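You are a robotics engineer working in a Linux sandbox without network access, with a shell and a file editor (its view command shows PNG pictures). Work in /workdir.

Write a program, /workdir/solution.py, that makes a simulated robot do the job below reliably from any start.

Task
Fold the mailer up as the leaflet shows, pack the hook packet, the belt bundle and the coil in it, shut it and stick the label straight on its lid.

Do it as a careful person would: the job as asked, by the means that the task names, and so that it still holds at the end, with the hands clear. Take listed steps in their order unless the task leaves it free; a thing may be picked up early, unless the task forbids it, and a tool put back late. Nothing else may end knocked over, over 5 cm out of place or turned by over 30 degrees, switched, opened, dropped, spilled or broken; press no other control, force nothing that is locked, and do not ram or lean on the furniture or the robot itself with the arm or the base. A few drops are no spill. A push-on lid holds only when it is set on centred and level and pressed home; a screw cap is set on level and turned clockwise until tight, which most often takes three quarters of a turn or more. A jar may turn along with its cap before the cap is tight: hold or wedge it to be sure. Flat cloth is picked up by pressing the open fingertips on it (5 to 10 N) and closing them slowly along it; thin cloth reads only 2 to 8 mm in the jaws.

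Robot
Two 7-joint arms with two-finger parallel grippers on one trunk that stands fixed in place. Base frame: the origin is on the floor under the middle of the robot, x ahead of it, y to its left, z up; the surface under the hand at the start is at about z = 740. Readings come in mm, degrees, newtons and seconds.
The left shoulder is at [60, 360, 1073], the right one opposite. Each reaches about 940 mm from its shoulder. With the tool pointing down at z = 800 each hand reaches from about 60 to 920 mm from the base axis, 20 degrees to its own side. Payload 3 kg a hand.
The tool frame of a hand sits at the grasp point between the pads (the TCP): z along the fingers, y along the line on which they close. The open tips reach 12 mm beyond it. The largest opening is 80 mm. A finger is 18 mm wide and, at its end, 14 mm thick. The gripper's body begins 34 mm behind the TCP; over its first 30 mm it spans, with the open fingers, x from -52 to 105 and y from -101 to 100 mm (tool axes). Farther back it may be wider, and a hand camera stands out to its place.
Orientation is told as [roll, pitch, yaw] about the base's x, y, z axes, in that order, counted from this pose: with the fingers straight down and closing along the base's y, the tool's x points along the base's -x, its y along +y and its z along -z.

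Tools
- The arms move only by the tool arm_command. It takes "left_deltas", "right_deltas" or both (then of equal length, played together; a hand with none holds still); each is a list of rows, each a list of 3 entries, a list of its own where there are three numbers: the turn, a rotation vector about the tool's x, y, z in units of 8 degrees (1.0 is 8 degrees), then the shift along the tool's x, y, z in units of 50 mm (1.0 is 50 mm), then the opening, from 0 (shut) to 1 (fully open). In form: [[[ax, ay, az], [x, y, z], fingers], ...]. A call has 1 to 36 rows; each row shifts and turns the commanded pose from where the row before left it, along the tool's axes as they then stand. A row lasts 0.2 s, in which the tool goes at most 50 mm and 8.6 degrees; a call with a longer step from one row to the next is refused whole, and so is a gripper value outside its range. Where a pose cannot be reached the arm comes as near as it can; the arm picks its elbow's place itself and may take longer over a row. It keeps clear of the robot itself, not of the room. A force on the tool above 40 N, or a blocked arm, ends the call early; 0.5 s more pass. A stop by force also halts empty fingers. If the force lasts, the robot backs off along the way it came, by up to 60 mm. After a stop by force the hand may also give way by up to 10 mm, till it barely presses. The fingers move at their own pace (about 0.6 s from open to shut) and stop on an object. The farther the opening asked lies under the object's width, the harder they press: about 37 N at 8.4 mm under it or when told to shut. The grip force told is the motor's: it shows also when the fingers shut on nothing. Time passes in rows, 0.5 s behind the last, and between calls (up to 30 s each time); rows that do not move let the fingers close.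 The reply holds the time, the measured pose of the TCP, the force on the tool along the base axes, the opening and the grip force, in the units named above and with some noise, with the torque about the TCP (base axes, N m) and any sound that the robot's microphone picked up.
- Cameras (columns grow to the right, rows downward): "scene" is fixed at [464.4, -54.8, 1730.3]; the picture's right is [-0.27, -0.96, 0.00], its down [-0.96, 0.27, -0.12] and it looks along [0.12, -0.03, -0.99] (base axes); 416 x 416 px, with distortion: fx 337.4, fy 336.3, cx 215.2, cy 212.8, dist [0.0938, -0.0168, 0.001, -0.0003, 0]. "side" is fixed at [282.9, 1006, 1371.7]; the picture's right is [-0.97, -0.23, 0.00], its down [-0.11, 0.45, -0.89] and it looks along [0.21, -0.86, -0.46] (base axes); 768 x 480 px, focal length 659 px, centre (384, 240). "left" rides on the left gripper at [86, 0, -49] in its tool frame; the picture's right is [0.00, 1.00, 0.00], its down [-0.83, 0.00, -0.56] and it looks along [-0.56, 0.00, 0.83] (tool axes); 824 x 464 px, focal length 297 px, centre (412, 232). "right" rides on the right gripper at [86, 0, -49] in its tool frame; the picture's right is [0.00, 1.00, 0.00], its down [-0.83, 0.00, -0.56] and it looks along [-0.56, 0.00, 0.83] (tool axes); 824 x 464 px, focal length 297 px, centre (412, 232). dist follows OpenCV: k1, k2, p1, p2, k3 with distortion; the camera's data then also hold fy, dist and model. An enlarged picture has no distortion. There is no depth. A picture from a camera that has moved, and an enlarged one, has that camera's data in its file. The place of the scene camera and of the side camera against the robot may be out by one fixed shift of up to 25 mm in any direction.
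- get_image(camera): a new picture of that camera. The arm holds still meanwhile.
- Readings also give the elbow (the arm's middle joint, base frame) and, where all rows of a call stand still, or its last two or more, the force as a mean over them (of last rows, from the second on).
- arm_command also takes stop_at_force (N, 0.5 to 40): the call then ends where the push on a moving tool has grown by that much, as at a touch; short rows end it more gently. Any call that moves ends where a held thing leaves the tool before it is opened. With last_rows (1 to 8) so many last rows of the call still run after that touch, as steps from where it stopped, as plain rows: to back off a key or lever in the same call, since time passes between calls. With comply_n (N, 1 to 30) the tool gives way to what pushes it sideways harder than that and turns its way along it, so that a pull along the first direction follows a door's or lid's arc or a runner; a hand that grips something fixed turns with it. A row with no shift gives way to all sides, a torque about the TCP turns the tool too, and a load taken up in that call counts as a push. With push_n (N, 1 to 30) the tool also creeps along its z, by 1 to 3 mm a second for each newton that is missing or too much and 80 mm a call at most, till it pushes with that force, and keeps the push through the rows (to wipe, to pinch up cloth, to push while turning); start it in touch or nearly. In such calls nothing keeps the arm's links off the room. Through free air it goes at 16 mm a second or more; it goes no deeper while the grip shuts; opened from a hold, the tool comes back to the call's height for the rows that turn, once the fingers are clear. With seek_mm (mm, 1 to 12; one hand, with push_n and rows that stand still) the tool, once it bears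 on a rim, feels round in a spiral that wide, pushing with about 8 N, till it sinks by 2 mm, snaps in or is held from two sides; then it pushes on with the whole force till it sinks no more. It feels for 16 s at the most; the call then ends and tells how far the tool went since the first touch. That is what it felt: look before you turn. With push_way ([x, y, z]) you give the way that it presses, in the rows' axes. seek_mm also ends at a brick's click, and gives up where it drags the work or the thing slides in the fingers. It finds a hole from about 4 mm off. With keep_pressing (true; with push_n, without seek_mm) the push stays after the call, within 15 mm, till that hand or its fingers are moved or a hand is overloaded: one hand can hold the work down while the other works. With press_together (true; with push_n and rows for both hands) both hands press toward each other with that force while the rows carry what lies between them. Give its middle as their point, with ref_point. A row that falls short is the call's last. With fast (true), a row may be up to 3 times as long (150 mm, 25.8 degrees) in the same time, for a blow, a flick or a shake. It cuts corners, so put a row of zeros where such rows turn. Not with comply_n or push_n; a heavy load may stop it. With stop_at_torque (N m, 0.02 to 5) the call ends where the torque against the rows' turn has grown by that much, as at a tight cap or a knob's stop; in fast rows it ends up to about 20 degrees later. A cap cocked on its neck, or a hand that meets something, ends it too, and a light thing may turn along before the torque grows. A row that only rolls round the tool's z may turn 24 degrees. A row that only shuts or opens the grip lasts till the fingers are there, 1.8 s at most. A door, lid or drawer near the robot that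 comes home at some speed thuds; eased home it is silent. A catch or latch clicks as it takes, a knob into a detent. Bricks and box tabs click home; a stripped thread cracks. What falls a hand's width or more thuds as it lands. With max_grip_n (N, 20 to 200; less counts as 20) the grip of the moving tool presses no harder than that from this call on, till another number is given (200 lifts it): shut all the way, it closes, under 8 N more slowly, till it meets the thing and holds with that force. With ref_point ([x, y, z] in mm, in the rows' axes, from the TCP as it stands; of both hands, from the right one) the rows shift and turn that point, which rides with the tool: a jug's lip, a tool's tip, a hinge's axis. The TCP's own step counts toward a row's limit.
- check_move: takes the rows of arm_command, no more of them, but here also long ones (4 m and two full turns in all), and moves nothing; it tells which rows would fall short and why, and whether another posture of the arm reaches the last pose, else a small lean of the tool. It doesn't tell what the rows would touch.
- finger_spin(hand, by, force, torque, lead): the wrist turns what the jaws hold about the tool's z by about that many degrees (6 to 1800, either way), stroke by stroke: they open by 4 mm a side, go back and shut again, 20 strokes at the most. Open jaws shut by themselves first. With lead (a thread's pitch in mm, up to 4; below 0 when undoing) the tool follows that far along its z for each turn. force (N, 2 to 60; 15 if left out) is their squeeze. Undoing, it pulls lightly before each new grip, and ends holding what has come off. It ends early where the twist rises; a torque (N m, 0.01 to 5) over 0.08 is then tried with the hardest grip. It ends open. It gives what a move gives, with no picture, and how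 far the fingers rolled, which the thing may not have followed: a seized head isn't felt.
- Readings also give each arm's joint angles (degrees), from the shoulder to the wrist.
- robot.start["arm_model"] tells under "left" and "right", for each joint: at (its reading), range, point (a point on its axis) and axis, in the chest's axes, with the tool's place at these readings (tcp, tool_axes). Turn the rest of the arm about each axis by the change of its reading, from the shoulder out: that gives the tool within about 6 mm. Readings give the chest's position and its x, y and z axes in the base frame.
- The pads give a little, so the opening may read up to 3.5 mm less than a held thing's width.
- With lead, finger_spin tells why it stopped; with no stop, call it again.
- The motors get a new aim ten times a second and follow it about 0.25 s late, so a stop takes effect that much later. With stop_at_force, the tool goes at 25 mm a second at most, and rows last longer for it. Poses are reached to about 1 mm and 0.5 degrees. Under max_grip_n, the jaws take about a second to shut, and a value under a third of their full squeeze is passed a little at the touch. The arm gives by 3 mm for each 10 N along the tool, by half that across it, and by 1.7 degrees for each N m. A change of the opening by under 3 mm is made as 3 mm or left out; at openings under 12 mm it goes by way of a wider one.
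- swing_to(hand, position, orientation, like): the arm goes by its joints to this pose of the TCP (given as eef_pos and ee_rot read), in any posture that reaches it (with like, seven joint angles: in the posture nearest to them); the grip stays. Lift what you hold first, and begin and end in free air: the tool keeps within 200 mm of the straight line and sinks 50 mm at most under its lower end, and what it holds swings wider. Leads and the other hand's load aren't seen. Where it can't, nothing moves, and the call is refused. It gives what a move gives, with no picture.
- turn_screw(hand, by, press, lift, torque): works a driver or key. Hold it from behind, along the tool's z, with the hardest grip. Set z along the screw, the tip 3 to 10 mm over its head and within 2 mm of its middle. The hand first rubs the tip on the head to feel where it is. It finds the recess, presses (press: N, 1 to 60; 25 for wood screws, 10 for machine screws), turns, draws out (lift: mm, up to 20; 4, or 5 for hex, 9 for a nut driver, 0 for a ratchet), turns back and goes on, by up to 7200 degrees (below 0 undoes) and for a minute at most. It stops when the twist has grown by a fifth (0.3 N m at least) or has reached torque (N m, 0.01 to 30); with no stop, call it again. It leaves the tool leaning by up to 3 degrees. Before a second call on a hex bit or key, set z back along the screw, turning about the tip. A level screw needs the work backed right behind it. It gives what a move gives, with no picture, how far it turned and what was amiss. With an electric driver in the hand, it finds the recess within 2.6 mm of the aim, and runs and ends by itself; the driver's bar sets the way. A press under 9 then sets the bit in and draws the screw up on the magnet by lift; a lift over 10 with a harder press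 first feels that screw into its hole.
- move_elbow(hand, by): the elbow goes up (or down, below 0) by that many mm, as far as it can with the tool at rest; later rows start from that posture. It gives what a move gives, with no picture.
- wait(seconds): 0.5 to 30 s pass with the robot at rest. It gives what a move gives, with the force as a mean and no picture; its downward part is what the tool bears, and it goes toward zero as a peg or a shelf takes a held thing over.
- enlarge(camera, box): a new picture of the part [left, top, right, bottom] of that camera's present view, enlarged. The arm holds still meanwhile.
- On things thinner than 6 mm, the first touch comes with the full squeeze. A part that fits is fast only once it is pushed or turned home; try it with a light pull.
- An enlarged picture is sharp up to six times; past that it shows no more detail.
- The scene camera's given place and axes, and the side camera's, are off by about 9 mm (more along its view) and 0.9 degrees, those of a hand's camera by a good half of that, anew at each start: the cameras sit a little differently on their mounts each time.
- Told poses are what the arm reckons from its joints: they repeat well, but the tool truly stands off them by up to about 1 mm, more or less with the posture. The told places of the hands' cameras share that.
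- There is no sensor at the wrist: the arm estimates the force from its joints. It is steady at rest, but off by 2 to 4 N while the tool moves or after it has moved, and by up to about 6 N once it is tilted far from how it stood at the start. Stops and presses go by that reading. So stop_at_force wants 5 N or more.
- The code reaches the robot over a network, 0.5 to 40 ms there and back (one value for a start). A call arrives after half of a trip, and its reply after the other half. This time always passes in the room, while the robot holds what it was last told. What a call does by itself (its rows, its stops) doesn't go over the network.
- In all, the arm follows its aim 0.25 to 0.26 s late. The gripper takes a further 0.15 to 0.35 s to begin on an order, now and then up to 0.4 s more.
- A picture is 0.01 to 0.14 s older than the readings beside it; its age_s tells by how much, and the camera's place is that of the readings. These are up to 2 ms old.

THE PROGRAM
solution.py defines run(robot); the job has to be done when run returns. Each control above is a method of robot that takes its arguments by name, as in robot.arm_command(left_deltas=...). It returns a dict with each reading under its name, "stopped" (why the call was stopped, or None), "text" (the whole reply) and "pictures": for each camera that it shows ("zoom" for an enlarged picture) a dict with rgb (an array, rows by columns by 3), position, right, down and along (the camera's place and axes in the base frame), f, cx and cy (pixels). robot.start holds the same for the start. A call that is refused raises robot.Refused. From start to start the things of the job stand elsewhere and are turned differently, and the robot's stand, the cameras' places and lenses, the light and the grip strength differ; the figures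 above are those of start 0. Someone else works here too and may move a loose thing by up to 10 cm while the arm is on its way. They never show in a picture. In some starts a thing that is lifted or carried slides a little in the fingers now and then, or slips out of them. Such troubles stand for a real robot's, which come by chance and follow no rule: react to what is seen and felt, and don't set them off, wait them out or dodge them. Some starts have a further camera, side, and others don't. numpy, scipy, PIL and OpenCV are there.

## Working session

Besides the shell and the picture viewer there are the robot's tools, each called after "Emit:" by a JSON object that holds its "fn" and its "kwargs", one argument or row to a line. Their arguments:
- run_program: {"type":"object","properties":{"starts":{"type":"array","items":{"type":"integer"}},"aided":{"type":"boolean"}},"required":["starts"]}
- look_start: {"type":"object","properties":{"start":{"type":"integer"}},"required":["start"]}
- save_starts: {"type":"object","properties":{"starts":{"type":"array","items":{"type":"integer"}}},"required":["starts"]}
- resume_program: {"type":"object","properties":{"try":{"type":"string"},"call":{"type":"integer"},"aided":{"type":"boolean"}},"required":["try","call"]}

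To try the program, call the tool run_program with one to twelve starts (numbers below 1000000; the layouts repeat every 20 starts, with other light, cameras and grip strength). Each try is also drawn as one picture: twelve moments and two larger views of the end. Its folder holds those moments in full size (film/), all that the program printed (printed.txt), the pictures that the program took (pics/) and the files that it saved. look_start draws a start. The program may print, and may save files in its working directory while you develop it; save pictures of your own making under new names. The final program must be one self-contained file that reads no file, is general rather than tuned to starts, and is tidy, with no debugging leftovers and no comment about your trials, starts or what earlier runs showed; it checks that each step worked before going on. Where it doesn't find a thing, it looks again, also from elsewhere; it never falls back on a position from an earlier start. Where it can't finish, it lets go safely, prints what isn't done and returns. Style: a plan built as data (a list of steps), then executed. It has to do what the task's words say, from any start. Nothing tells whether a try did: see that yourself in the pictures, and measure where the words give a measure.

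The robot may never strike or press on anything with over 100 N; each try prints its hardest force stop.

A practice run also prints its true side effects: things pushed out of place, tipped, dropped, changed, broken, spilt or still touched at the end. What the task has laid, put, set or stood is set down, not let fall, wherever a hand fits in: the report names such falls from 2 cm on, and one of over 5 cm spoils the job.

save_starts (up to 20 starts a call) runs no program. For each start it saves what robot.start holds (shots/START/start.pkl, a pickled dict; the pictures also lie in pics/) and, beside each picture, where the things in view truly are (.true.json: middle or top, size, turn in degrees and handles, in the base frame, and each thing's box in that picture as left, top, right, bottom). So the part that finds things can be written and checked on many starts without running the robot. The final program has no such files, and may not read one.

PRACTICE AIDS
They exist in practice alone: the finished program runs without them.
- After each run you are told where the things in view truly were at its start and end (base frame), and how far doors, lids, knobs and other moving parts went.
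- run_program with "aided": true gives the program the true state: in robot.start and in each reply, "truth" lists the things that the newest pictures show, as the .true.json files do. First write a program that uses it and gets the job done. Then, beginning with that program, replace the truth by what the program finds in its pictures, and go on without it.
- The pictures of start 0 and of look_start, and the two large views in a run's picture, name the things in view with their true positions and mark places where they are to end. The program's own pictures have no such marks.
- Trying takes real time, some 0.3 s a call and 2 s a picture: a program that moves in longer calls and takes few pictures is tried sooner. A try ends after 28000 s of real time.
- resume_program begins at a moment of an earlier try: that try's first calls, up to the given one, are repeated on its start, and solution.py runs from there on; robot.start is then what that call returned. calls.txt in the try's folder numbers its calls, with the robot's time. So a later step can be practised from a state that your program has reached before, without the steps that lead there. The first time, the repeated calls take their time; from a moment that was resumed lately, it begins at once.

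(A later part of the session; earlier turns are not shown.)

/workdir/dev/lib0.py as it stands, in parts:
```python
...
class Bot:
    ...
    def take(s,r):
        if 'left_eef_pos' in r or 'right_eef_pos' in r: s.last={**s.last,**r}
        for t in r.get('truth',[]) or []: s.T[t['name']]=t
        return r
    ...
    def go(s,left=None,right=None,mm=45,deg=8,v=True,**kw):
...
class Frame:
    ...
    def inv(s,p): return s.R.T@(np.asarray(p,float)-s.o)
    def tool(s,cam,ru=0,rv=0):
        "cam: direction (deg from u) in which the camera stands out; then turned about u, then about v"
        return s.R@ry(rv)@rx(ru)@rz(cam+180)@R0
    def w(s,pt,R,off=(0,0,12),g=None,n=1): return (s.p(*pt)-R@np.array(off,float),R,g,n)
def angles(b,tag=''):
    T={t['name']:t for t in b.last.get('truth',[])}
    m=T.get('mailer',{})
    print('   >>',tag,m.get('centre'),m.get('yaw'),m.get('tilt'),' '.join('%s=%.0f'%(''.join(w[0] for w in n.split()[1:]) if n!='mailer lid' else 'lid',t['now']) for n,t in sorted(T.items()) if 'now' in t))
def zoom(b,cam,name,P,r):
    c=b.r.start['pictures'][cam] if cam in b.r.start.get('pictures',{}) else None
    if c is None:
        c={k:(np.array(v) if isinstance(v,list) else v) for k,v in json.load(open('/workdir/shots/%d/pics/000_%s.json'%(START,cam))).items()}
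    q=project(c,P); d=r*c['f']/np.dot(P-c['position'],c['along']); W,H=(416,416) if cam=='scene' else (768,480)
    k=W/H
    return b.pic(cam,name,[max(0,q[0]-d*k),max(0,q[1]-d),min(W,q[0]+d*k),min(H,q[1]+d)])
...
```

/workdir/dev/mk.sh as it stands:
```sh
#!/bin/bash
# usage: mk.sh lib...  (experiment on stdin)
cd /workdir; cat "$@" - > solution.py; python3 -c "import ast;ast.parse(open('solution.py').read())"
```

View /workdir/start0/pics/000_scene.png

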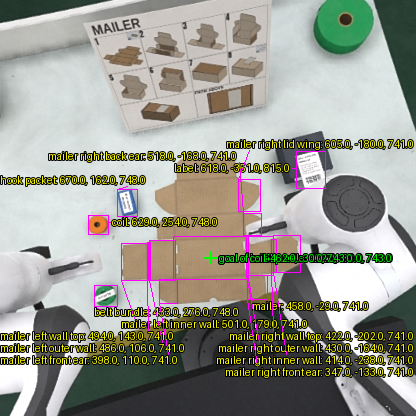

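View /workdir/start0/pics/000_side.png

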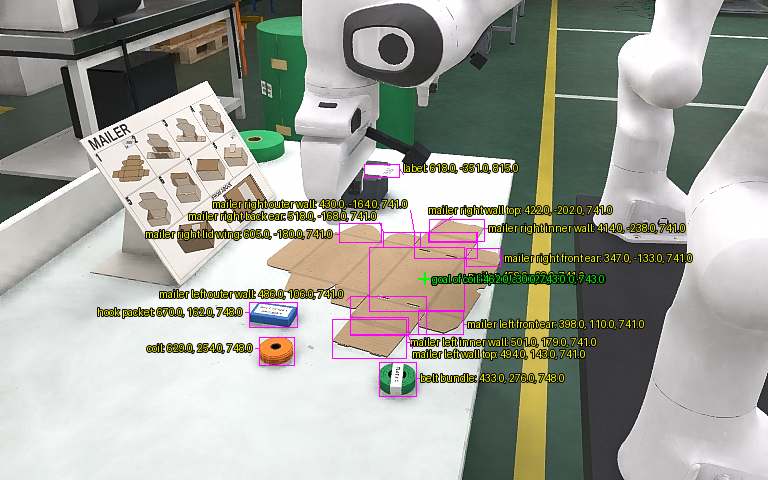

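View /workdir/dev/leaf.png

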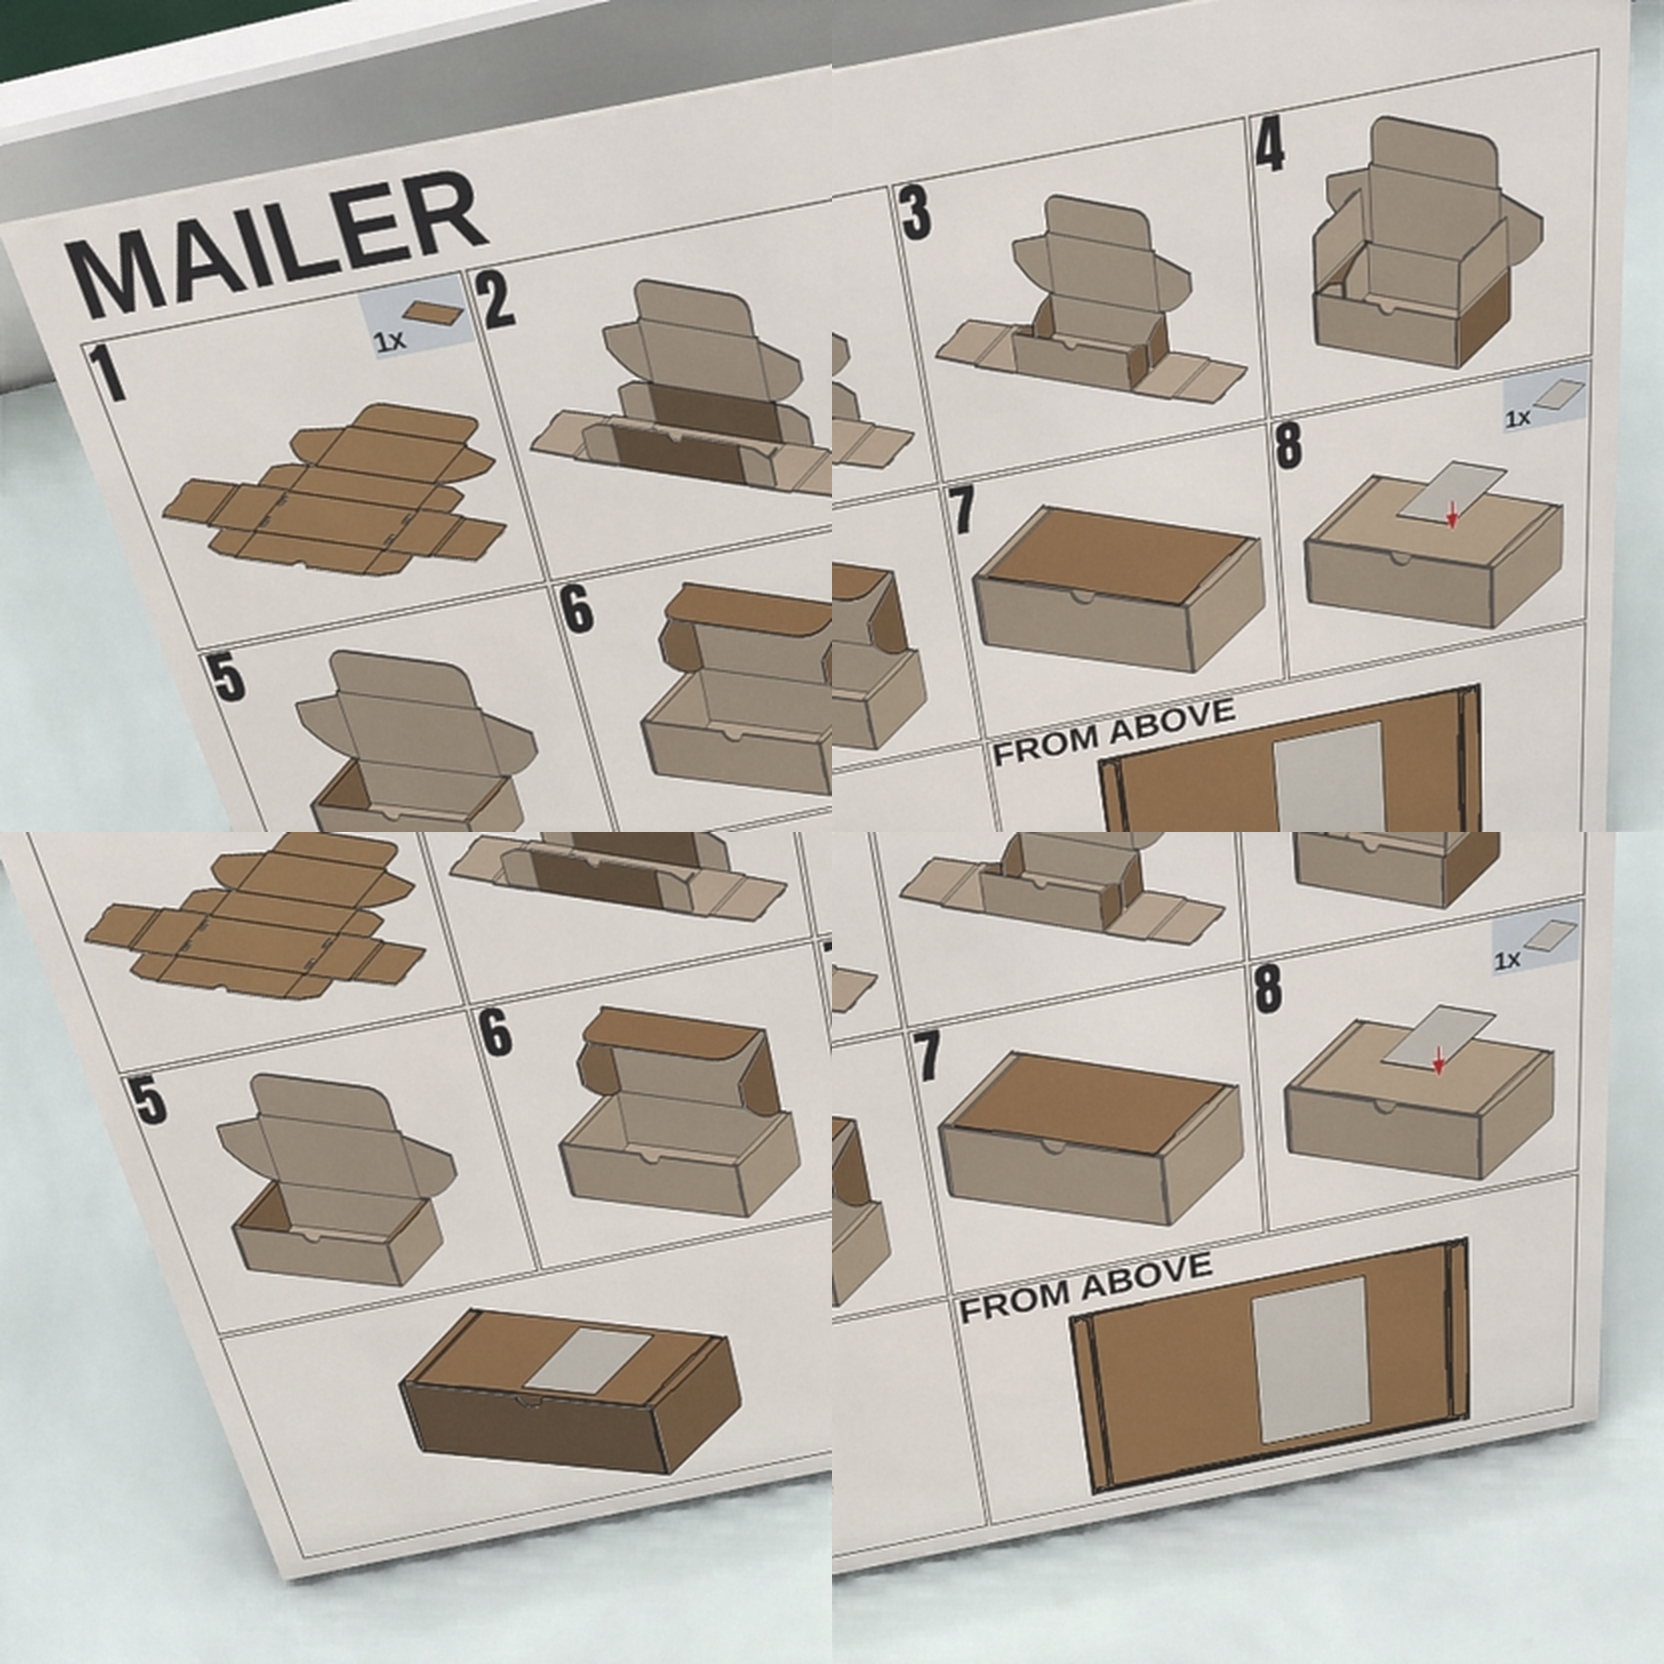

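```bash
cd /workdir; cat dev/m.py | head -40; python3 - <<'E'
import json,glob
for s in range(20):
    T={}
    for f in glob.glob(f'shots/{s}/pics/*.true.json'):
        j=json.load(open(f))
        j=j if isinstance(j,list) else j.get('things',j)
        for t in j: T[t['name']]=t
    def g(n):
        t=T.get(n)
        if not t: return None
        c=t.get('centre') or t.get('middle') or t.get('top')
        return [round(c[0]),round(c[1]),t.get('yaw')]
    print(s,g('mailer'),g('hook packet'),g('belt bundle'),g('coil'),g('label'))
E
python3 - <<'E'
import pickle,json
d=pickle.load(open('/workdir/shots/0/start.pkl','rb'))
print(d.keys()); print(json.dumps(d['arm_model'],default=lambda x:x.tolist())[:2500])
E
```

```text
import pickle, json, numpy as np, cv2
from PIL import Image
ims=[]
for s in range(20):
    st=pickle.load(open(f'shots/{s}/start.pkl','rb'))
    ims.append(st['pictures']['scene']['rgb'])
    T={}
    for c in st['pictures']:
        for t in json.load(open(f'shots/{s}/pics/000_{c}.true.json'))['things']: T[t['name']]=t
    print(s,list(st['pictures']),st['left_eef_pos'],st['right_eef_pos'],st['chest position'], st['pictures']['scene']['position'])
    for n in ['mailer','mailer inside','hook packet','belt bundle','coil','label']:
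        t=T.get(n)
        if t: print('    ',n,t.get('centre',t.get('top')),t['size'],t['yaw'])
    print('    ',[n for n in T if not n.startswith('mailer') ], len(T))
for k in range(2):
    rows=[np.hstack([cv2.resize(i,(416,416)) for i in ims[k*10+r*4:k*10+r*4+4]+ims[:4]][:4]) for r in range(3)]
    Image.fromarray(np.vstack(rows)).save(f'dev/all{k}.png')
0 [458, -29, -102.0] [670, 162, -180.0] [433, 276, 98.0] [629, 254, -105.0] [618, -351, -90.0]
1 [466, -123, -63.0] [448, 198, -96.0] [646, 270, -29.0] [550, 214, 22.0] [628, -425, -108.0]
2 [483, 18, -113.0] [561, 451, 102.0] [370, 338, -117.0] [482, 321, 93.0] [527, -330, -123.0]
3 [570, -25, 71.0] [390, 428, 131.0] [669, 289, 164.0] [565, 273, 50.0] [572, -390, -60.0]
4 [508, -65, -108.0] [455, 245, -6.0] [403, 168, -133.0] [605, 316, 142.0] [683, -401, -91.0]
5 [474, -111, -86.0] [418, 236, -163.0] [637, 129, 68.0] [380, 138, -50.0] [549, -457, -66.0]
6 [482, -62, -152.0] [523, 196, -39.0] [402, 309, -65.0] [346, 213, 23.0] [484, -450, -63.0]
7 [653, -46, 113.0] [442, 184, -47.0] [582, 383, 8.0] [428, 304, -32.0] [710, -361, -85.0]
8 [526, -182, 89.0] [310, 327, -56.0] [483, 300, 152.0] [404, 148, 119.0] [393, -500, -114.0]
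9 [485, 62, -72.0] [373, 372, -75.0] [370, 476, 135.0] [577, 380, -95.0] [460, -316, -93.0]
10 [541, -161, 5.0] [505, 267, -61.0] [293, 121, 52.0] [406, 184, 161.0] [561, -391, -116.0]
11 [454, 48, -94.0] [637, 293, -105.0] [368, 273, -110.0] [513, 370, -172.0] [586, -205, -79.0]
12 [588, 100, -68.0] [556, 401, -132.0] [451, 482, -175.0] [659, 426, 76.0] [487, -352, -81.0]
13 [554, 147, -156.0] [368, 350, -36.0] [297, 188, 166.0] [526, 367, -145.0] [577, -378, -102.0]
14 [604, -7, 156.0] [704, 199, -134.0] [597, 343, 29.0] [433, 246, 62.0] [431, -437, -127.0]
15 [463, 67, -157.0] [408, 275, 156.0] [312, 233, -6.0] [306, 413, 140.0] [587, -323, -126.0]
16 [545, -76, -48.0] [800, 319, -174.0] [548, 352, 126.0] [490, 163, -12.0] [498, -383, -110.0]
17 [413, 147, -130.0] [489, 439, 76.0] [378, 376, -79.0] [666, 202, -170.0] [619, -325, -67.0]
18 [564, -75, -127.0] [760, 328, 79.0] [558, 346, -149.0] [645, 243, -107.0] [538, -451, -99.0]
19 [523, -183, -68.0] [551, 221, -56.0] [562, 104, -146.0] [437, 148, -70.0] [535, -510, -81.0]
dict_keys(['stopped', 'text', 'time', 'left_eef_pos', 'left_ee_rot', 'left_contact_force', 'left_wrist_torque', 'left_width', 'left_gripper_force', 'left_joint angles', 'left_elbow', 'right_eef_pos', 'right_ee_rot', 'right_contact_force', 'right_wrist_torque', 'right_width', 'right_gripper_force', 'right_joint angles', 'right_elbow', 'chest position', 'chest axes', 'pictures', 'arm_model'])
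{"left": {"at": [6.85, -12.1, 4.72, 139.75, 1.25, 52.31, 10.7], "range": [[-164.0, 164.0], [-99.0, 99.0], [-164.0, 164.0], [6.0, 174.0], [-164.0, 164.0], [-33.0, 179.0], [-209.0, 119.0]], "point": [[60.0, 360.0, 0.0], [60.0, 360.0, 0.0], [-5.8, 367.9, 309.0], [73.2, 351.6, 326.2], [421.1, 284.0, 156.8], [421.1, 284.0, 156.8], [507.6, 267.7, 49.8]], "axis": [[0.0, 0.0, -1.0], [0.1192, 0.9929, 0.0], [0.2081, -0.025, -0.9778], [0.1986, 0.9799, 0.0172], [-0.7777, 0.1469, 0.6113], [0.1856, 0.9826, -0.0001], [-0.0001, 0.0001, 1.0]], "slides": [false, false, false, false, false, false, false], "tcp": [507.6, 267.7, -50.2], "tool_axes": [[-1.0, 0.0, -0.0001], [0.0, 1.0, -0.0001], [0.0001, -0.0001, -1.0]]}, "right": {"at": [10.24, -14.9, 9.33, 139.62, 2.82, 55.07, 17.97], "range": [[-164.0, 164.0], [-99.0, 99.0], [-164.0, 164.0], [6.0, 174.0], [-164.0, 164.0], [-33.0, 179.0], [-209.0, 119.0]], "point": [[60.0, -360.0, 0.0], [60.0, -360.0, 0.0], [-20.0, -374.4, 305.4], [55.1, -347.3, 326.3], [399.0, -233.8, 174.4], [399.0, -233.8, 174.4], [483.0, -207.2, 67.5]], "axis": [[0.0, 0.0, 1.0], [-0.1777, 0.9841, 0.0], [-0.2531, -0.0457, 0.9664], [-0.3296, 0.9432, -0.0417], [0.7821, 0.248, -0.5717], [-0.3033, 0.9529, -0.0014], [0.0015, -0.001, -1.0]], "slides": [false, false, false, false, false, false, false], "tcp": [483.2, -207.3, -32.5], "tool_axes": [[-1.0, 0.0055, -0.0015], [0.0055, 1.0, -0.001], [0.0015, -0.001, -1.0]]}}
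```

```bash
cd /workdir; python3 - <<'E'
import json,glob
j=json.load(open('shots/0/pics/000_scene.true.json'))
for t in j['things'][:7]: print(t)
vals=set()
for s in range(20):
    for f in glob.glob(f'shots/{s}/pics/*.true.json'):
        for t in json.load(open(f))['things']:
            if 'now' in t: vals.add((t['name'],t['now'],str(t.get('range'))))
print(sorted(vals))
E
tail -12 runs/016_start0/calls.txt | cut -c1-200; tail -15 runs/016_start0/printed.txt | cut -c1-220; ls runs/016_start0
```

```text
{'name': 'mailer', 'centre': [458.0, -29.0, 741.0], 'size': [206.0, 108.0, 3.0], 'yaw': -102.0, 'tilt': 0, 'foot_top_z': [740.0, 743.0], 'box': [173, 236, 248, 279]}
{'name': 'hook packet', 'centre': [670.0, 162.0, 748.0], 'size': [70.0, 40.0, 16.0], 'yaw': -180.0, 'tilt': 0, 'foot_top_z': [740.0, 756.0], 'box': [117, 189, 137, 216]}
{'name': 'mailer inside', 'top': [462.0, -30.0, 743.0], 'size': [162.0, 81.0], 'yaw': -102.0}
{'name': 'belt bundle', 'centre': [433.0, 276.0, 748.0], 'size': [54.0, 54.0, 17.0], 'yaw': 98.0, 'tilt': 0, 'foot_top_z': [740.0, 757.0], 'box': [94, 285, 117, 306]}
{'name': 'coil', 'centre': [629.0, 254.0, 748.0], 'size': [52.0, 52.0, 16.0], 'yaw': -105.0, 'tilt': 0, 'foot_top_z': [740.0, 756.0], 'box': [88, 215, 108, 234]}
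{'name': 'label', 'centre': [618.0, -351.0, 815.0], 'size': [60.0, 90.0, 0.0], 'yaw': -90.0, 'tilt': 0, 'foot_top_z': [814.0, 816.0], 'box': [296, 151, 325, 188]}
{'name': 'mailer left inner wall', 'centre': [501.0, 179.0, 741.0], 'handles': [[507.0, 205.0, 741.0]], 'moves': 'turns', 'axis': [0.98, -0.2, 0.0], 'pivot': [494.0, 146.0, 741.0], 'now': 0.0, 'shut_open': [90.0, 0.0], 'box': [121, 243, 148, 280]}
[('mailer back wall', -0.0, 'None'), ('mailer front wall', 0.0, 'None'), ('mailer left back ear', 0.0, 'None'), ('mailer left front ear', -0.0, 'None'), ('mailer left inner wall', 0.0, 'None'), ('mailer left lid wing', 0.0, 'None'), ('mailer left outer wall', -0.0, 'None'), ('mailer left wall top', 0.0, 'None'), ('mailer lid', -0.0, 'None'), ('mailer right back ear', 0.0, 'None'), ('mailer right front ear', -0.0, 'None'), ('mailer right inner wall', 0.0, 'None'), ('mailer right lid wing', 0.0, 'None'), ('mailer right outer wall', -0.0, 'None'), ('mailer right wall top', 0.0, 'None'), ('mailer tuck flap', -0.0, 'None')]
26 45.8 s arm_command
27 48.0 s arm_command
28 53.3 s arm_command
29 55.0 s arm_command
30 57.3 s arm_command
31 57.4 s enlarge
32 59.9 s arm_command
33 62.1 s arm_command
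34 62.1 s enlarge
35 65.4 s arm_command
36 69.6 s arm_command
37 69.6 s enlarge
   >>  [457.0, -28.0, 742.0] -93.0 0 bw=0 fw=34 lfe=-0 liw=-0 low=0 rbe=0 rfe=0 riw=0 row=-0 rwt=0
t57.3 r p[367.9, -63.2, 795.4] err[0.2, 0.2, 2.2] rerr0.5 F[-2.3, 1.7, 6.3] w3.0  
   >>  [467.0, -28.0, 741.0] -92.0 0 bw=-0 fw=51 lfe=-0 liw=-0 low=0 rbe=0 rfe=0 riw=0 row=0 rwt=0
t59.9 r p[402.2, -64.8, 810.0] err[2.2, 0.3, 7.5] rerr0.9 F[-0.9, -4.7, 23.6] w3.0  
   >> [-0.57, -0.43, 0.38] [466.0, -28.0, 741.0] -92.0 0 bw=-0 fw=83 lfe=-0 liw=-0 low=0 rbe=0 rfe=0 riw=0 row=0 rwt=0
t62.1 r p[440.0, -66.5, 796.4] err[4.2, 0.5, 5.5] rerr0.5 F[5.6, -0.4, 14.0] w2.5  
   >> [-0.22, 0.14, 0.16] [454.0, -28.0, 741.0] -93.0 0 bw=0 fw=127 lbe=1 lfe=-0 low=0 rbe=0 rfe=0 riw=0 row=0 rwt=0
t65.4 r p[374.1, -62.1, 803.0] err[-1.1, 1.7, 5.8] rerr0.4 F[-5.1, 2.5, 18.7] w2.5  
   >> [-0.56, -0.18, -0.02] [461.0, -28.0, 742.0] -93.0 0 bw=-0 fw=64 lfe=-0 liw=-0 low=0 rbe=0 rfe=0 riw=0 row=0 rwt=0
t69.6 r p[374.1, -62.1, 803.2] err[-1.1, 1.7, 6.0] rerr0.6 F[0.1, 1.1, 0.9] w47.6  
   >> [-0.19, 0.16, 0.17] [460.0, -28.0, 742.0] -93.0 0 bw=-0 fw=65 lfe=-0 liw=-0 low=0 rbe=0 rfe=0 riw=0 row=0 rwt=0
a.png
b.png
c.png
calls.txt
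film
film.png
pics
printed.txt
solution.py
```

```bash
cd /workdir; dev/mk.sh dev/lib0.py <<'E'
def run(robot):
    b=Bot(robot); F=Frame(460,-28,-93)
    p,R=b.cmd['right']
    b.go(right=[(p-R[:,2]*40,None),(p-R[:,2]*40+Z*90,None)],v=False)
    RL=F.tool(180); RR=F.tool(0)
    b.go(left=[F.w((-205,0,120),RL,g=.7),F.w((-205,0,7),RL)],right=[F.w((-35,-125,130),RR,g=0),F.w((-35,-112,50),RR)])
    b.go(left=[(None,None,None,6)],push_n=30,keep_pressing=True); angles(b)
    def arc(t,r=58,side=1):
        t=np.radians(t); v=-54-r*np.cos(t)-1.5*side*np.sin(t); z=1.5+r*np.sin(t)-1.5*side*np.cos(t)
        return F.w((-35,v-14*side,z),RR)
    def rd(tag):
        r=b.go(right=[(None,None,None,3)],v=False); print(tag,r['right_contact_force'],r['left_contact_force'],end=''); angles(b)
    rd('free')
    t0=80
    for t in (95,125,150,165,172,178):
        b.go(right=[arc(x) for x in np.arange(t0,t+.1,(t-t0)/3)[1:]],v=False); t0=t; rd(t)
    zoom(b,'side','a',F.p(0,0,20),130)
    b.go(right=[arc(x) for x in (170,160,150)],v=False); rd(150)
    b.go(right=[arc(x) for x in (135,120)],v=False); rd(120)
    b.go(right=[arc(x) for x in (105,90,75,60)],v=False); rd('rest')
    zoom(b,'side','b',F.p(0,0,20),130)
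    for t in (75,50,20):
        b.go(right=[F.w((-35,F.inv(b.cmd['right'][0])[1],95),RR),F.w((-35,-15,95),RR),F.w((-35,-15,56),RR)]+[arc(x,side=-1) for x in np.arange(100,t-1,-5)],v=False); rd('back %d'%t)
        b.go(right=[arc(x,side=-1) for x in np.arange(t,111,10)],v=False); rd('rest')
E
```

```text
(no output)
```

Emit:
{"fn": "resume_program", "kwargs": {
  "try": "runs/016_start0",
  "call": 37,
  "aided": true
}}

```text
start 0: the program ran to its end; ended at 85 s after 11 calls; force stops 1, the hardest at 44 N; side effects: sample box front is still touched; sample box left inner is still touched; picture: runs/018_start0/film.png
truly, at the start (base frame, mm): mailer middle [458.0, -29.0, 741.0], turned -102.0 degrees; hook packet middle [670.0, 162.0, 748.0], turned -180.0 degrees; mailer inside top [462.0, -30.0, 743.0], turned -102.0 degrees; belt bundle middle [433.0, 276.0, 748.0], turned 98.0 degrees; coil middle [629.0, 254.0, 748.0], turned -105.0 degrees; label middle [618.0, -351.0, 815.0], turned -90.0 degrees; mailer left inner wall middle [501.0, 179.0, 741.0], turned to 0.0 degrees (shut 90.0, open 0.0); mailer right back ear middle [518.0, -168.0, 741.0], turned to 0.0 degrees (shut 90.0, open 0.0); mailer right wall top middle [422.0, -202.0, 741.0], turned to 0.0 degrees (shut 90.0, open 0.0); mailer right outer wall middle [430.0, -164.0, 741.0], turned to -0.0 degrees (shut 90.0, open 0.0); mailer left wall top middle [494.0, 143.0, 741.0], turned to 0.0 degrees (shut 90.0, open 0.0); mailer right inner wall middle [414.0, -238.0, 741.0], turned to 0.0 degrees (shut 90.0, open 0.0); mailer right lid wing middle [605.0, -180.0, 741.0], turned to 0.0 degrees (shut 90.0, open 0.0); mailer left outer wall middle [486.0, 106.0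, 741.0], turned to -0.0 degrees (shut 90.0, open 0.0); mailer right front ear middle [347.0, -133.0, 741.0], turned to -0.0 degrees (shut 90.0, open 0.0); mailer left front ear middle [398.0, 110.0, 741.0], turned to -0.0 degrees (shut 90.0, open 0.0)
truly, at the end (base frame, mm): mailer middle [480.0, -27.0, 741.0], turned -90.0 degrees; hook packet middle [670.0, 162.0, 748.0], turned -180.0 degrees; mailer inside top [484.0, -27.0, 743.0], turned -90.0 degrees; belt bundle middle [433.0, 276.0, 748.0], turned 98.0 degrees; coil middle [629.0, 254.0, 748.0], turned -105.0 degrees; label middle [618.0, -351.0, 815.0], turned -90.0 degrees; mailer left inner wall middle [479.0, 186.0, 741.0], turned to 0.1 degrees (shut 90.0, open 0.0); mailer left wall top middle [480.0, 149.0, 742.0], turned to -0.2 degrees (shut 90.0, open 0.0); mailer front wall middle [455.0, -27.0, 760.0], turned to 146.5 degrees (shut 90.0, open 0.0); mailer left outer wall middle [480.0, 111.0, 742.0], turned to 0.0 degrees (shut 90.0, open 0.0); mailer left front ear middle [448.0, 95.0, 768.0], turned to -22.9 degrees (shut 90.0, open 0.0); mailer left back ear middle [567.0, 97.0, 742.0], turned to 1.2 degrees (shut 90.0, open 0.0); mailer back wall middle [569.0, -27.0, 741.0], turned to 0.0 degrees (shut 90.0, open 0.0); mailer right front ear middle [449.0, -149.0, 768.0], turned to -22.9 degrees (shut 90.0, open 0.0); mailer right outer wall middle [481.0, -165.0, 742.0], turned to 0.1 degrees (shut 90.0, open 0.0); mailer right back ear middle [568.0, -151.0, 742.0], turned to 0.1 degrees (shut 90.0, open 0.0)
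truly, parts that move: mailer left inner wall turns from 90 (shut) to 0 (open) degrees: 0 at the start, 0 to 0.9 on the way, 0.1 at the end; mailer right back ear turns from 90 (shut) to 0 (open) degrees: 0 at the start, 0 to 0.1 on the way, 0.1 at the end; mailer right wall top turns from 90 (shut) to 0 (open) degrees: 0 at the start, 0 to 0.1 on the way, 0.1 at the end; mailer right outer wall turns from 90 (shut) to 0 (open) degrees: -0 at the start, -0 to 0.1 on the way, 0.1 at the end; mailer left wall top turns from 90 (shut) to 0 (open) degrees: 0 at the start, -0.9 to 0 on the way, -0.2 at the end; mailer right inner wall turns from 90 (shut) to 0 (open) degrees: 0 at the start, 0 to 0.1 on the way, 0.1 at the end; mailer right lid wing turns from 90 (shut) to 0 (open) degrees: 0 at the start, 0 to 0 on the way, 0 at the end; mailer left outer wall turns from 90 (shut) to 0 (open) degrees: -0 at the start, -0 to 0.9 on the way, 0 at the end
t74.5 l p[470.4, 176.9, 758.8] err[-0.3, 0.2, -0.2] rerr0.3 F[-0.6, 0.6, 0.4] w55.9 r p[351.2, 10.9, 795.2] err[1.2, -1.9, -6.8] rerr0.7 F[1.2, 0.4, -0.7] w0.0  
t76.2 l p[470.4, 176.8, 755.1] err[-0.3, 0.1, -3.9] rerr0.2 F[-7.6, 2.1, 28.3] w55.9  
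   >>  [460.0, -28.0, 742.0] -93.0 0 bw=-0 fw=65 lbe=1 lfe=-0 liw=1 llw=1 low=-0 lwt=-0 rfe=0 row=0
free [0.0, 0.5, 0.3] [-7.6, 2.0, 28.5]   >>  [460.0, -28.0, 742.0] -93.0 0 bw=-0 fw=65 lbe=1 lfe=-0 liw=1 llw=1 low=-0 lwt=-1 rfe=0 row=0
95 [-1.5, -1.2, -0.3] [-7.3, 2.3, 28.3]   >>  [460.0, -28.0, 742.0] -93.0 0 bw=-0 fw=96 lbe=1 lfe=-0 liw=1 llw=1 low=0 lwt=-1 rfe=0 row=0
125 [-4.0, 2.6, 1.4] [-7.0, 1.9, 30.6]   >>  [462.0, -28.0, 742.0] -93.0 0 bw=-0 fw=128 lbe=1 lfe=-0 liw=1 llw=1 low=-0 lwt=-1 rfe=0 row=0
150 [-9.5, -1.3, 15.7] [-2.2, 1.2, 28.1]   >>  [468.0, -28.0, 741.0] -91.0 0 bw=0 fw=145 lbe=1 lfe=-16 liw=1 llw=1 low=-0 lwt=-1 rfe=-16 row=0
t85.4 r p[449.5, 7.2, 782.1] err[0.0, 0.0, 0.0] rerr0.0 F[-2.6, 0.3, 10.1] w7.4 stopped in row 3 (right hand): the force on the tool passed its limit  ['stops so far: 1, the hardest at 44 N']
```

```bash
cd /workdir
cat runs/018_start0/calls.txt | tail -12; dev/mk.sh dev/lib0.py <<'E'
def run(robot):
    b=Bot(robot); F=Frame(462,-28,-93)
    RL=F.tool(180); RR=F.tool(0)
    def arc(t,r=58,side=1):
        t=np.radians(t); v=-54-r*np.cos(t)-1.5*side*np.sin(t); z=1.5+r*np.sin(t)-1.5*side*np.cos(t)
        return F.w((-35,v-14*side,z),RR)
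    def rd(tag):
        r=b.go(right=[(None,None,None,2)],v=False); print(tag,r['right_contact_force'],r['right_wrist_torque'],end=''); angles(b)
    for k in range(3):
        b.go(right=[arc(x) for x in (105,90,75,60,55)],v=False); rd('rest')
        b.go(right=[arc(x) for x in (60,75,90,105,118,128,134)],v=False); rd(134)
    b.go(right=[(None,None,None,36)]*2,v=False); rd('held')
    b.go(right=[arc(x) for x in (120,105,90,75,60,55)],v=False); rd('rest')
    b.go(right=[F.w((-35,F.inv(b.cmd['right'][0])[1],95),RR),F.w((-35,-15,95),RR),F.w((-35,-15,56),RR),arc(100,side=-1)],v=False)
    for t in (60,40,20,4):
        b.go(right=[arc(x,side=-1) for x in np.arange(100,t-1,-8)]+[arc(t,side=-1)],v=False); rd('back %d'%t)
        b.go(right=[arc(x,side=-1) for x in np.arange(t,101,10)],v=False); rd('rest')
E
```

```text
37 69.6 s enlarge
38 71.0 s arm_command
39 74.5 s arm_command
40 76.2 s arm_command
41 77.4 s arm_command
42 78.5 s arm_command
43 79.6 s arm_command
44 80.7 s arm_command
45 81.9 s arm_command
46 83.0 s arm_command
47 84.1 s arm_command
48 85.4 s arm_command
```

Emit:
{"fn": "resume_program", "kwargs": {
  "try": "runs/018_start0",
  "call": 45,
  "aided": true
}}

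```text
start 0: the program ran to its end; ended at 145 s after 34 calls; force stops 0; side effects: sample box left inner is still touched; picture: runs/019_start0/film.png
truly, at the start (base frame, mm): mailer middle [458.0, -29.0, 741.0], turned -102.0 degrees; hook packet middle [670.0, 162.0, 748.0], turned -180.0 degrees; mailer inside top [462.0, -30.0, 743.0], turned -102.0 degrees; belt bundle middle [433.0, 276.0, 748.0], turned 98.0 degrees; coil middle [629.0, 254.0, 748.0], turned -105.0 degrees; label middle [618.0, -351.0, 815.0], turned -90.0 degrees; mailer left inner wall middle [501.0, 179.0, 741.0], turned to 0.0 degrees (shut 90.0, open 0.0); mailer right back ear middle [518.0, -168.0, 741.0], turned to 0.0 degrees (shut 90.0, open 0.0); mailer right wall top middle [422.0, -202.0, 741.0], turned to 0.0 degrees (shut 90.0, open 0.0); mailer right outer wall middle [430.0, -164.0, 741.0], turned to -0.0 degrees (shut 90.0, open 0.0); mailer left wall top middle [494.0, 143.0, 741.0], turned to 0.0 degrees (shut 90.0, open 0.0); mailer right inner wall middle [414.0, -238.0, 741.0], turned to 0.0 degrees (shut 90.0, open 0.0); mailer right lid wing middle [605.0, -180.0, 741.0], turned to 0.0 degrees (shut 90.0, open 0.0); mailer left outer wall middle [486.0, 106.0, 741.0], turned to -0.0 degrees (shut 90.0, open 0.0); mailer right front ear middle [347.0, -133.0, 741.0], turned to -0.0 degrees (shut 90.0, open 0.0); mailer left front ear middle [398.0, 110.0, 741.0], turned to -0.0 degrees (shut 90.0, open 0.0)
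truly, at the end (base frame, mm): mailer middle [463.0, -28.0, 742.0], turned -92.0 degrees; hook packet middle [670.0, 162.0, 748.0], turned -180.0 degrees; mailer inside top [467.0, -28.0, 743.0], turned -92.0 degrees; belt bundle middle [433.0, 276.0, 748.0], turned 98.0 degrees; coil middle [629.0, 254.0, 748.0], turned -105.0 degrees; label middle [618.0, -351.0, 815.0], turned -90.0 degrees; mailer left inner wall middle [472.0, 185.0, 741.0], turned to 0.9 degrees (shut 90.0, open 0.0); mailer left wall top middle [471.0, 148.0, 741.0], turned to -0.9 degrees (shut 90.0, open 0.0); mailer left outer wall middle [469.0, 110.0, 742.0], turned to -0.0 degrees (shut 90.0, open 0.0); mailer front wall middle [378.0, -24.0, 757.0], turned to 26.0 degrees (shut 90.0, open 0.0); mailer left front ear middle [385.0, 99.0, 756.0], turned to -0.2 degrees (shut 90.0, open 0.0); mailer left back ear middle [555.0, 92.0, 742.0], turned to 1.2 degrees (shut 90.0, open 0.0); mailer back wall middle [552.0, -32.0, 742.0], turned to -0.0 degrees (shut 90.0, open 0.0); mailer right front ear middle [374.0, -148.0, 756.0], turned to -0.2 degrees (shut 90.0, open 0.0); mailer right outer wall middle [457.0, -166.0, 742.0], turned to 0.1 degrees (shut 90.0, open 0.0); mailer left lid wing middle [643.0, 82.0, 742.0], turned to 1.1 degrees (shut 90.0, open 0.0)
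truly, parts that move: mailer left inner wall turns from 90 (shut) to 0 (open) degrees: 0 at the start, 0 to 1 on the way, 0.9 at the end; mailer right back ear turns from 90 (shut) to 0 (open) degrees: 0 at the start, 0 to 0 on the way, 0 at the end; mailer right wall top turns from 90 (shut) to 0 (open) degrees: 0 at the start, 0 to 0.1 on the way, 0.1 at the end; mailer right outer wall turns from 90 (shut) to 0 (open) degrees: -0 at the start, -0 to 0.2 on the way, 0.1 at the end; mailer left wall top turns from 90 (shut) to 0 (open) degrees: 0 at the start, -0.9 to 0 on the way, -0.9 at the end; mailer right inner wall turns from 90 (shut) to 0 (open) degrees: 0 at the start, 0 to 0.1 on the way, 0.1 at the end; mailer right lid wing turns from 90 (shut) to 0 (open) degrees: 0 at the start, 0 to 0 on the way, 0 at the end; mailer left outer wall turns from 90 (shut) to 0 (open) degrees: -0 at the start, -0.8 to 0.2 on the way, -0 at the end
rest [0.4, 0.6, 0.6] [-0.03, -0.13, 0.13]   >>  [462.0, -28.0, 742.0] -93.0 0 bw=-0 fw=70 lbe=1 lfe=-0 liw=1 llw=1 low=-0 lwt=-1 rfe=0 row=0
134 [-3.6, 2.3, 0.0] [-0.33, -0.07, 0.2]   >>  [463.0, -28.0, 742.0] -92.0 0 bw=-0 fw=134 lbe=1 lfe=-0 liw=1 llw=1 low=-1 lwt=-0 rfe=-0 row=0
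rest [1.1, 0.3, -0.1] [-0.24, -0.03, -0.05]   >>  [463.0, -28.0, 742.0] -92.0 0 bw=-0 fw=74 lbe=1 lfe=-0 liw=1 llw=1 low=-0 lwt=-1 rfe=-0 row=0
134 [-1.3, 1.4, 1.1] [-0.26, 0.23, 0.12]   >>  [463.0, -28.0, 742.0] -92.0 0 bw=-0 fw=134 lbe=1 lfe=-0 liw=1 llw=1 low=-0 lwt=-1 rfe=-0 row=0
rest [1.3, 2.9, 0.8] [-0.33, 0.19, 0.08]   >>  [463.0, -28.0, 742.0] -92.0 0 bw=-0 fw=76 lbe=1 lfe=-0 liw=1 llw=1 low=-0 lwt=-1 rfe=-0 row=0
134 [-0.8, 0.2, 0.1] [-0.3, 0.03, 0.22]   >>  [463.0, -28.0, 742.0] -92.0 0 bw=-0 fw=133 lbe=1 lfe=-0 liw=1 llw=1 low=-0 lwt=-1 rfe=-0 row=0
held [-0.5, 2.4, 1.4] [-0.3, -0.05, 0.24]   >>  [463.0, -28.0, 742.0] -92.0 0 bw=-0 fw=133 lbe=1 lfe=-0 liw=1 llw=1 low=-0 lwt=-1 rfe=-0 row=0
rest [0.8, 1.0, 0.3] [-0.13, 0.05, 0.14]   >>  [463.0, -28.0, 742.0] -92.0 0 bw=-0 fw=79 lbe=1 lfe=-0 liw=1 llw=1 low=-0 lwt=-1 rfe=-0 row=0
back 60 [-0.1, 0.9, 0.3] [-0.15, -0.08, 0.15]   >>  [463.0, -28.0, 742.0] -92.0 0 bw=-0 fw=61 lbe=1 lfe=-0 liw=1 llw=1 low=-0 lwt=-1 rfe=-0 row=0
rest [0.1, 1.4, 0.5] [-0.21, 0.19, 0.25]   >>  [463.0, -28.0, 742.0] -92.0 0 bw=-0 fw=63 lbe=1 lfe=-0 liw=1 llw=1 low=-0 lwt=-1 rfe=-0 row=0
back 40 [0.8, -0.7, 0.2] [-0.06, 0.15, 0.2]   >>  [463.0, -28.0, 742.0] -92.0 0 bw=-0 fw=40 lbe=1 lfe=-0 liw=1 llw=1 low=-0 lwt=-1 rfe=-0 row=0
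rest [-0.6, 0.8, -0.7] [-0.13, -0.27, 0.25]   >>  [463.0, -28.0, 742.0] -92.0 0 bw=-0 fw=62 lbe=1 lfe=-0 liw=1 llw=1 low=-0 lwt=-1 rfe=-0 row=0
back 20 [0.1, 2.1, 1.0] [-0.23, -0.08, 0.29]   >>  [463.0, -28.0, 742.0] -92.0 0 bw=-0 fw=20 lbe=1 lfe=-0 liw=1 llw=1 low=-0 lwt=-1 rfe=-0 row=0
rest [-0.6, 1.3, -0.1] [-0.48, -0.15, 0.25]   >>  [463.0, -28.0, 742.0] -92.0 0 bw=-0 fw=43 lbe=1 lfe=-0 liw=1 llw=1 low=-0 lwt=-1 rfe=-0 row=0
back 4 [-0.1, 2.5, 0.7] [-0.46, 0.08, 0.23]   >>  [463.0, -28.0, 742.0] -92.0 0 bw=-0 fw=4 lbe=1 lfe=-0 liw=1 llw=1 low=-0 lwt=-1 rfe=-0 row=0
rest [0.2, 2.3, 0.2] [-0.5, -0.14, 0.11]   >>  [463.0, -28.0, 742.0] -92.0 0 bw=-0 fw=26 lbe=1 lfe=-0 liw=1 llw=1 low=-0 lwt=-1 rfe=-0 row=0
```

```bash
cd /workdir
dev/mk.sh dev/lib0.py <<'E'
def run(robot):
    b=Bot(robot); F=Frame(462,-28,-93)
    RL=F.tool(180); RR=F.tool(0)
    def arc(t,r=58,side=1):
        t=np.radians(t); v=-54-r*np.cos(t)-1.5*side*np.sin(t); z=1.5+r*np.sin(t)-1.5*side*np.cos(t)
        return F.w((-35,v-14*side,z),RR)
    def fw(): return [round(t['now'],1) for t in b.last['truth'] if t['name']=='mailer front wall'][0]
    def rest(tag):
        a=fw(); b.go(right=[arc(x) for x in (120,105,90,78,68)],v=False); print(tag,a,'->',fw())
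    def fold(t=134): b.go(right=[arc(x) for x in (78,92,106,118,128,t)],v=False)
    rest('first'); fold(); rest('1')
    fold(); b.take(robot.wait(seconds=30)); rest('30s')
    fold(); b.take(robot.wait(seconds=30)); rest('30s')
    for k in range(4): fold(); rest('cycle')
    fold(); b.go(right=[arc(x) for x in (122,110,122,134)]*8,v=False); rest('8 small')
    for t in (137,140,143): fold(t); print(b.last['right_contact_force'],end=''); angles(b); rest(t)
    b.take(robot.wait(seconds=30)); print('later',fw())
E
```

```text
(no output)
```

Emit:
{"fn": "resume_program", "kwargs": {
  "try": "runs/018_start0",
  "call": 45,
  "aided": true
}}

```text
start 0: the program ran to its end; ended at 219 s after 27 calls; force stops 0; side effects: sample box left inner is still touched; picture: runs/020_start0/film.png
truly, at the start (base frame, mm): mailer middle [458.0, -29.0, 741.0], turned -102.0 degrees; hook packet middle [670.0, 162.0, 748.0], turned -180.0 degrees; mailer inside top [462.0, -30.0, 743.0], turned -102.0 degrees; belt bundle middle [433.0, 276.0, 748.0], turned 98.0 degrees; coil middle [629.0, 254.0, 748.0], turned -105.0 degrees; label middle [618.0, -351.0, 815.0], turned -90.0 degrees; mailer left inner wall middle [501.0, 179.0, 741.0], turned to 0.0 degrees (shut 90.0, open 0.0); mailer right back ear middle [518.0, -168.0, 741.0], turned to 0.0 degrees (shut 90.0, open 0.0); mailer right wall top middle [422.0, -202.0, 741.0], turned to 0.0 degrees (shut 90.0, open 0.0); mailer right outer wall middle [430.0, -164.0, 741.0], turned to -0.0 degrees (shut 90.0, open 0.0); mailer left wall top middle [494.0, 143.0, 741.0], turned to 0.0 degrees (shut 90.0, open 0.0); mailer right inner wall middle [414.0, -238.0, 741.0], turned to 0.0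 degrees (shut 90.0, open 0.0); mailer right lid wing middle [605.0, -180.0, 741.0], turned to 0.0 degrees (shut 90.0, open 0.0); mailer left outer wall middle [486.0, 106.0, 741.0], turned to -0.0 degrees (shut 90.0, open 0.0); mailer right front ear middle [347.0, -133.0, 741.0], turned to -0.0 degrees (shut 90.0, open 0.0); mailer left front ear middle [398.0, 110.0, 741.0], turned to -0.0 degrees (shut 90.0, open 0.0)
truly, at the end (base frame, mm): mailer middle [466.0, -28.0, 742.0], turned -92.0 degrees; hook packet middle [670.0, 162.0, 748.0], turned -180.0 degrees; mailer inside top [470.0, -28.0, 743.0], turned -92.0 degrees; belt bundle middle [433.0, 276.0, 748.0], turned 98.0 degrees; coil middle [629.0, 254.0, 748.0], turned -105.0 degrees; label middle [618.0, -351.0, 815.0], turned -90.0 degrees; mailer left inner wall middle [473.0, 185.0, 741.0], turned to 0.9 degrees (shut 90.0, open 0.0); mailer left wall top middle [472.0, 147.0, 741.0], turned to -0.8 degrees (shut 90.0, open 0.0); mailer front wall middle [407.0, -26.0, 775.0], turned to 81.1 degrees (shut 90.0, open 0.0); mailer left outer wall middle [471.0, 110.0, 742.0], turned to -0.0 degrees (shut 90.0, open 0.0); mailer left front ear middle [411.0, 97.0, 774.0], turned to -0.8 degrees (shut 90.0, open 0.0); mailer left back ear middle [557.0, 93.0, 742.0], turned to 1.1 degrees (shut 90.0, open 0.0); mailer right front ear middle [403.0, -150.0, 774.0], turned to -0.8 degrees (shut 90.0, open 0.0); mailer back wall middle [555.0, -31.0, 742.0], turned to -0.0 degrees (shut 90.0, open 0.0); mailer left lid wing middle [645.0, 84.0, 742.0], turned to 1.0 degrees (shut 90.0, open 0.0); mailer right outer wall middle [462.0, -166.0, 742.0], turned to -0.0 degrees (shut 90.0, open 0.0)
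truly, parts that move: mailer left inner wall turns from 90 (shut) to 0 (open) degrees: 0 at the start, 0 to 1 on the way, 0.9 at the end; mailer right back ear turns from 90 (shut) to 0 (open) degrees: 0 at the start, 0 to 0.2 on the way, 0.2 at the end; mailer right wall top turns from 90 (shut) to 0 (open) degrees: 0 at the start, 0 to 0.1 on the way, 0 at the end; mailer right outer wall turns from 90 (shut) to 0 (open) degrees: -0 at the start, -0 to 0.2 on the way, -0 at the end; mailer left wall top turns from 90 (shut) to 0 (open) degrees: 0 at the start, -0.9 to 0 on the way, -0.8 at the end; mailer right inner wall turns from 90 (shut) to 0 (open) degrees: 0 at the start, 0 to 0 on the way, 0 at the end; mailer right lid wing turns from 90 (shut) to 0 (open) degrees: 0 at the start, 0 to 0 on the way, 0 at the end; mailer left outer wall turns from 90 (shut) to 0 (open) degrees: -0 at the start, -0.5 to -0 on the way, -0 at the end
first 127.7 -> 73.2
1 134.2 -> 72.8
30s 133.9 -> 79.8
30s 133.9 -> 79.8
cycle 134.1 -> 79.8
cycle 133.8 -> 79.8
cycle 134.4 -> 79.8
cycle 134.8 -> 79.8
8 small 134.4 -> 79.9
[-5.3, 1.7, 1.0]   >>  [465.0, -28.0, 742.0] -92.0 0 bw=-0 fw=137 lbe=1 lfe=-2 liw=1 llw=1 low=-0 lwt=-1 rfe=-2 row=-0
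137 136.7 -> 80.2
[-6.6, 2.9, 7.6]   >>  [465.0, -28.0, 741.0] -92.0 0 bw=0 fw=139 lbe=1 lfe=-3 liw=1 llw=1 low=-0 lwt=-1 rfe=-3 row=-0
140 138.6 -> 80.7
[-8.8, 1.8, 6.6]   >>  [466.0, -28.0, 741.0] -92.0 0 bw=-0 fw=140 lbe=1 lfe=-4 liw=1 llw=1 low=-0 lwt=-1 rfe=-4 row=-0
143 139.5 -> 81.2
later 81.1
```

```bash
cd /workdir
cat > dev/lib1.py <<'E'
def e(t): return np.array([np.cos(np.radians(t)),np.sin(np.radians(t))])
def truthF(b,yaw=None):
    T=b.T; m=T['mailer']; return Frame(m['centre'][0],m['centre'][1],m['yaw'] if yaw is None else yaw)
def tip(F,R,pt,lead=(0,0),g=None,n=1):
    "lead: tool x,y offset of the touching corner"
    return F.w(pt,R,(lead[0],lead[1],12),g,n)
def hold(b,h,F,pt,R,g,n=30):
    b.go(**{h:[F.w((pt[0],pt[1],110),R,g=g),F.w((pt[0],pt[1],12),R),F.w((pt[0],pt[1],5),R)]},v=False)
    b.go(**{h:[(None,None,None,6)]},push_n=n,keep_pressing=True,v=False)
def st(b,h,tag):
    print('%5.1f'%b.last['time'],tag,np.round(b.last[h+'_contact_force']).astype(int).tolist(),'w%.1f'%b.last[h+'_width'],end=''); angles(b)
def angles(b,tag=''):
    T={t['name']:t for t in b.last.get('truth',[])}
    m=T.get('mailer',{})
    print(' >',tag,[int(x) for x in m.get('centre',[])],m.get('yaw'),m.get('tilt'),' '.join('%s=%.0f'%(''.join(w[0] for w in n.split()[1:]) if n!='mailer lid' else 'lid',t['now']) for n,t in sorted(T.items()) if 'now' in t and abs(t['now'])>1.5))
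E
dev/mk.sh dev/lib0.py dev/lib1.py <<'E'
def run(robot):
    b=Bot(robot); F=Frame(458,-29,-101.7)
    RL=F.tool(180); RR=F.tool(0)
    b.go(right=[F.w((-35,-150,110),RR,g=0)],left=[F.w((-218,0,110),RL,g=.75)],v=False)
    hold(b,'left',F,(-218,0),RL,.75)
    def front(t):
        # corner of the finger: at the edge first, then down the outer face
        r=69-np.interp(t,[0,4,20,60,90],[2,2.5,2.5,2,0]); d=np.interp(t,[0,20,60,100],[1,4,10,0])
        r-=np.interp(t,[60,100],[0,11])
        v,z=np.array([-54,1.5])+r*e(180-t)+1.5*e(270-t)*(t>0)
        return F.w((-35,v-14,max(z-d+1.5*(t<60),.5)),RR)
    b.go(right=[F.w((-35,-145,15),RR),F.w((-35,-143,.5),RR,n=2),(None,None,None,1),front(0)[:3]+(3,)],v=False); st(b,'right','touch')
    t0=0
    for t in (9,21,45,75,105,136):
        b.go(right=[front(x) for x in np.linspace(t0,t,4)[1:]],v=False); t0=t; st(b,'right',t)
    b.take(robot.wait(seconds=8))
    b.go(right=[front(x) for x in (120,105,90,75,68)]+[F.w((-35,-110,130),RR)],v=False); st(b,'right','rest')
    F=truthF(b); RR=F.tool(-90)
    def lid(t):
        p=np.array([54,1.5])+69*e(t)+105*e(1.8*t)+64*e(2.13*t)
        p=p+[-np.interp(t,[0,3,30],[2,4,0]),-np.interp(t,[0,5,25,45],[1,4,10,20])]
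        return F.w((20,p[0]+9,p[1]),RR)
    b.go(right=[F.w((20,310,130),RR),F.w((20,309,15),RR),F.w((20,307,.5),RR,n=2),(None,None,None,1),lid(0)[:3]+(3,)]); st(b,'right','touch')
    t0=0
    for t in (3,9,21,33,45,60):
        b.go(right=[lid(x) for x in np.linspace(t0,t,4)[1:]],v=False); t0=t; st(b,'right',t)
    zoom(b,'side','a',F.p(0,60,100),200)
    b.go(right=[lid(x) for x in (52,44,36,28)]+[F.w((200,260,220),RR)],v=False); st(b,'right','rest')
    zoom(b,'side','b',F.p(0,60,100),200)
E
```

```text
(no output)
```

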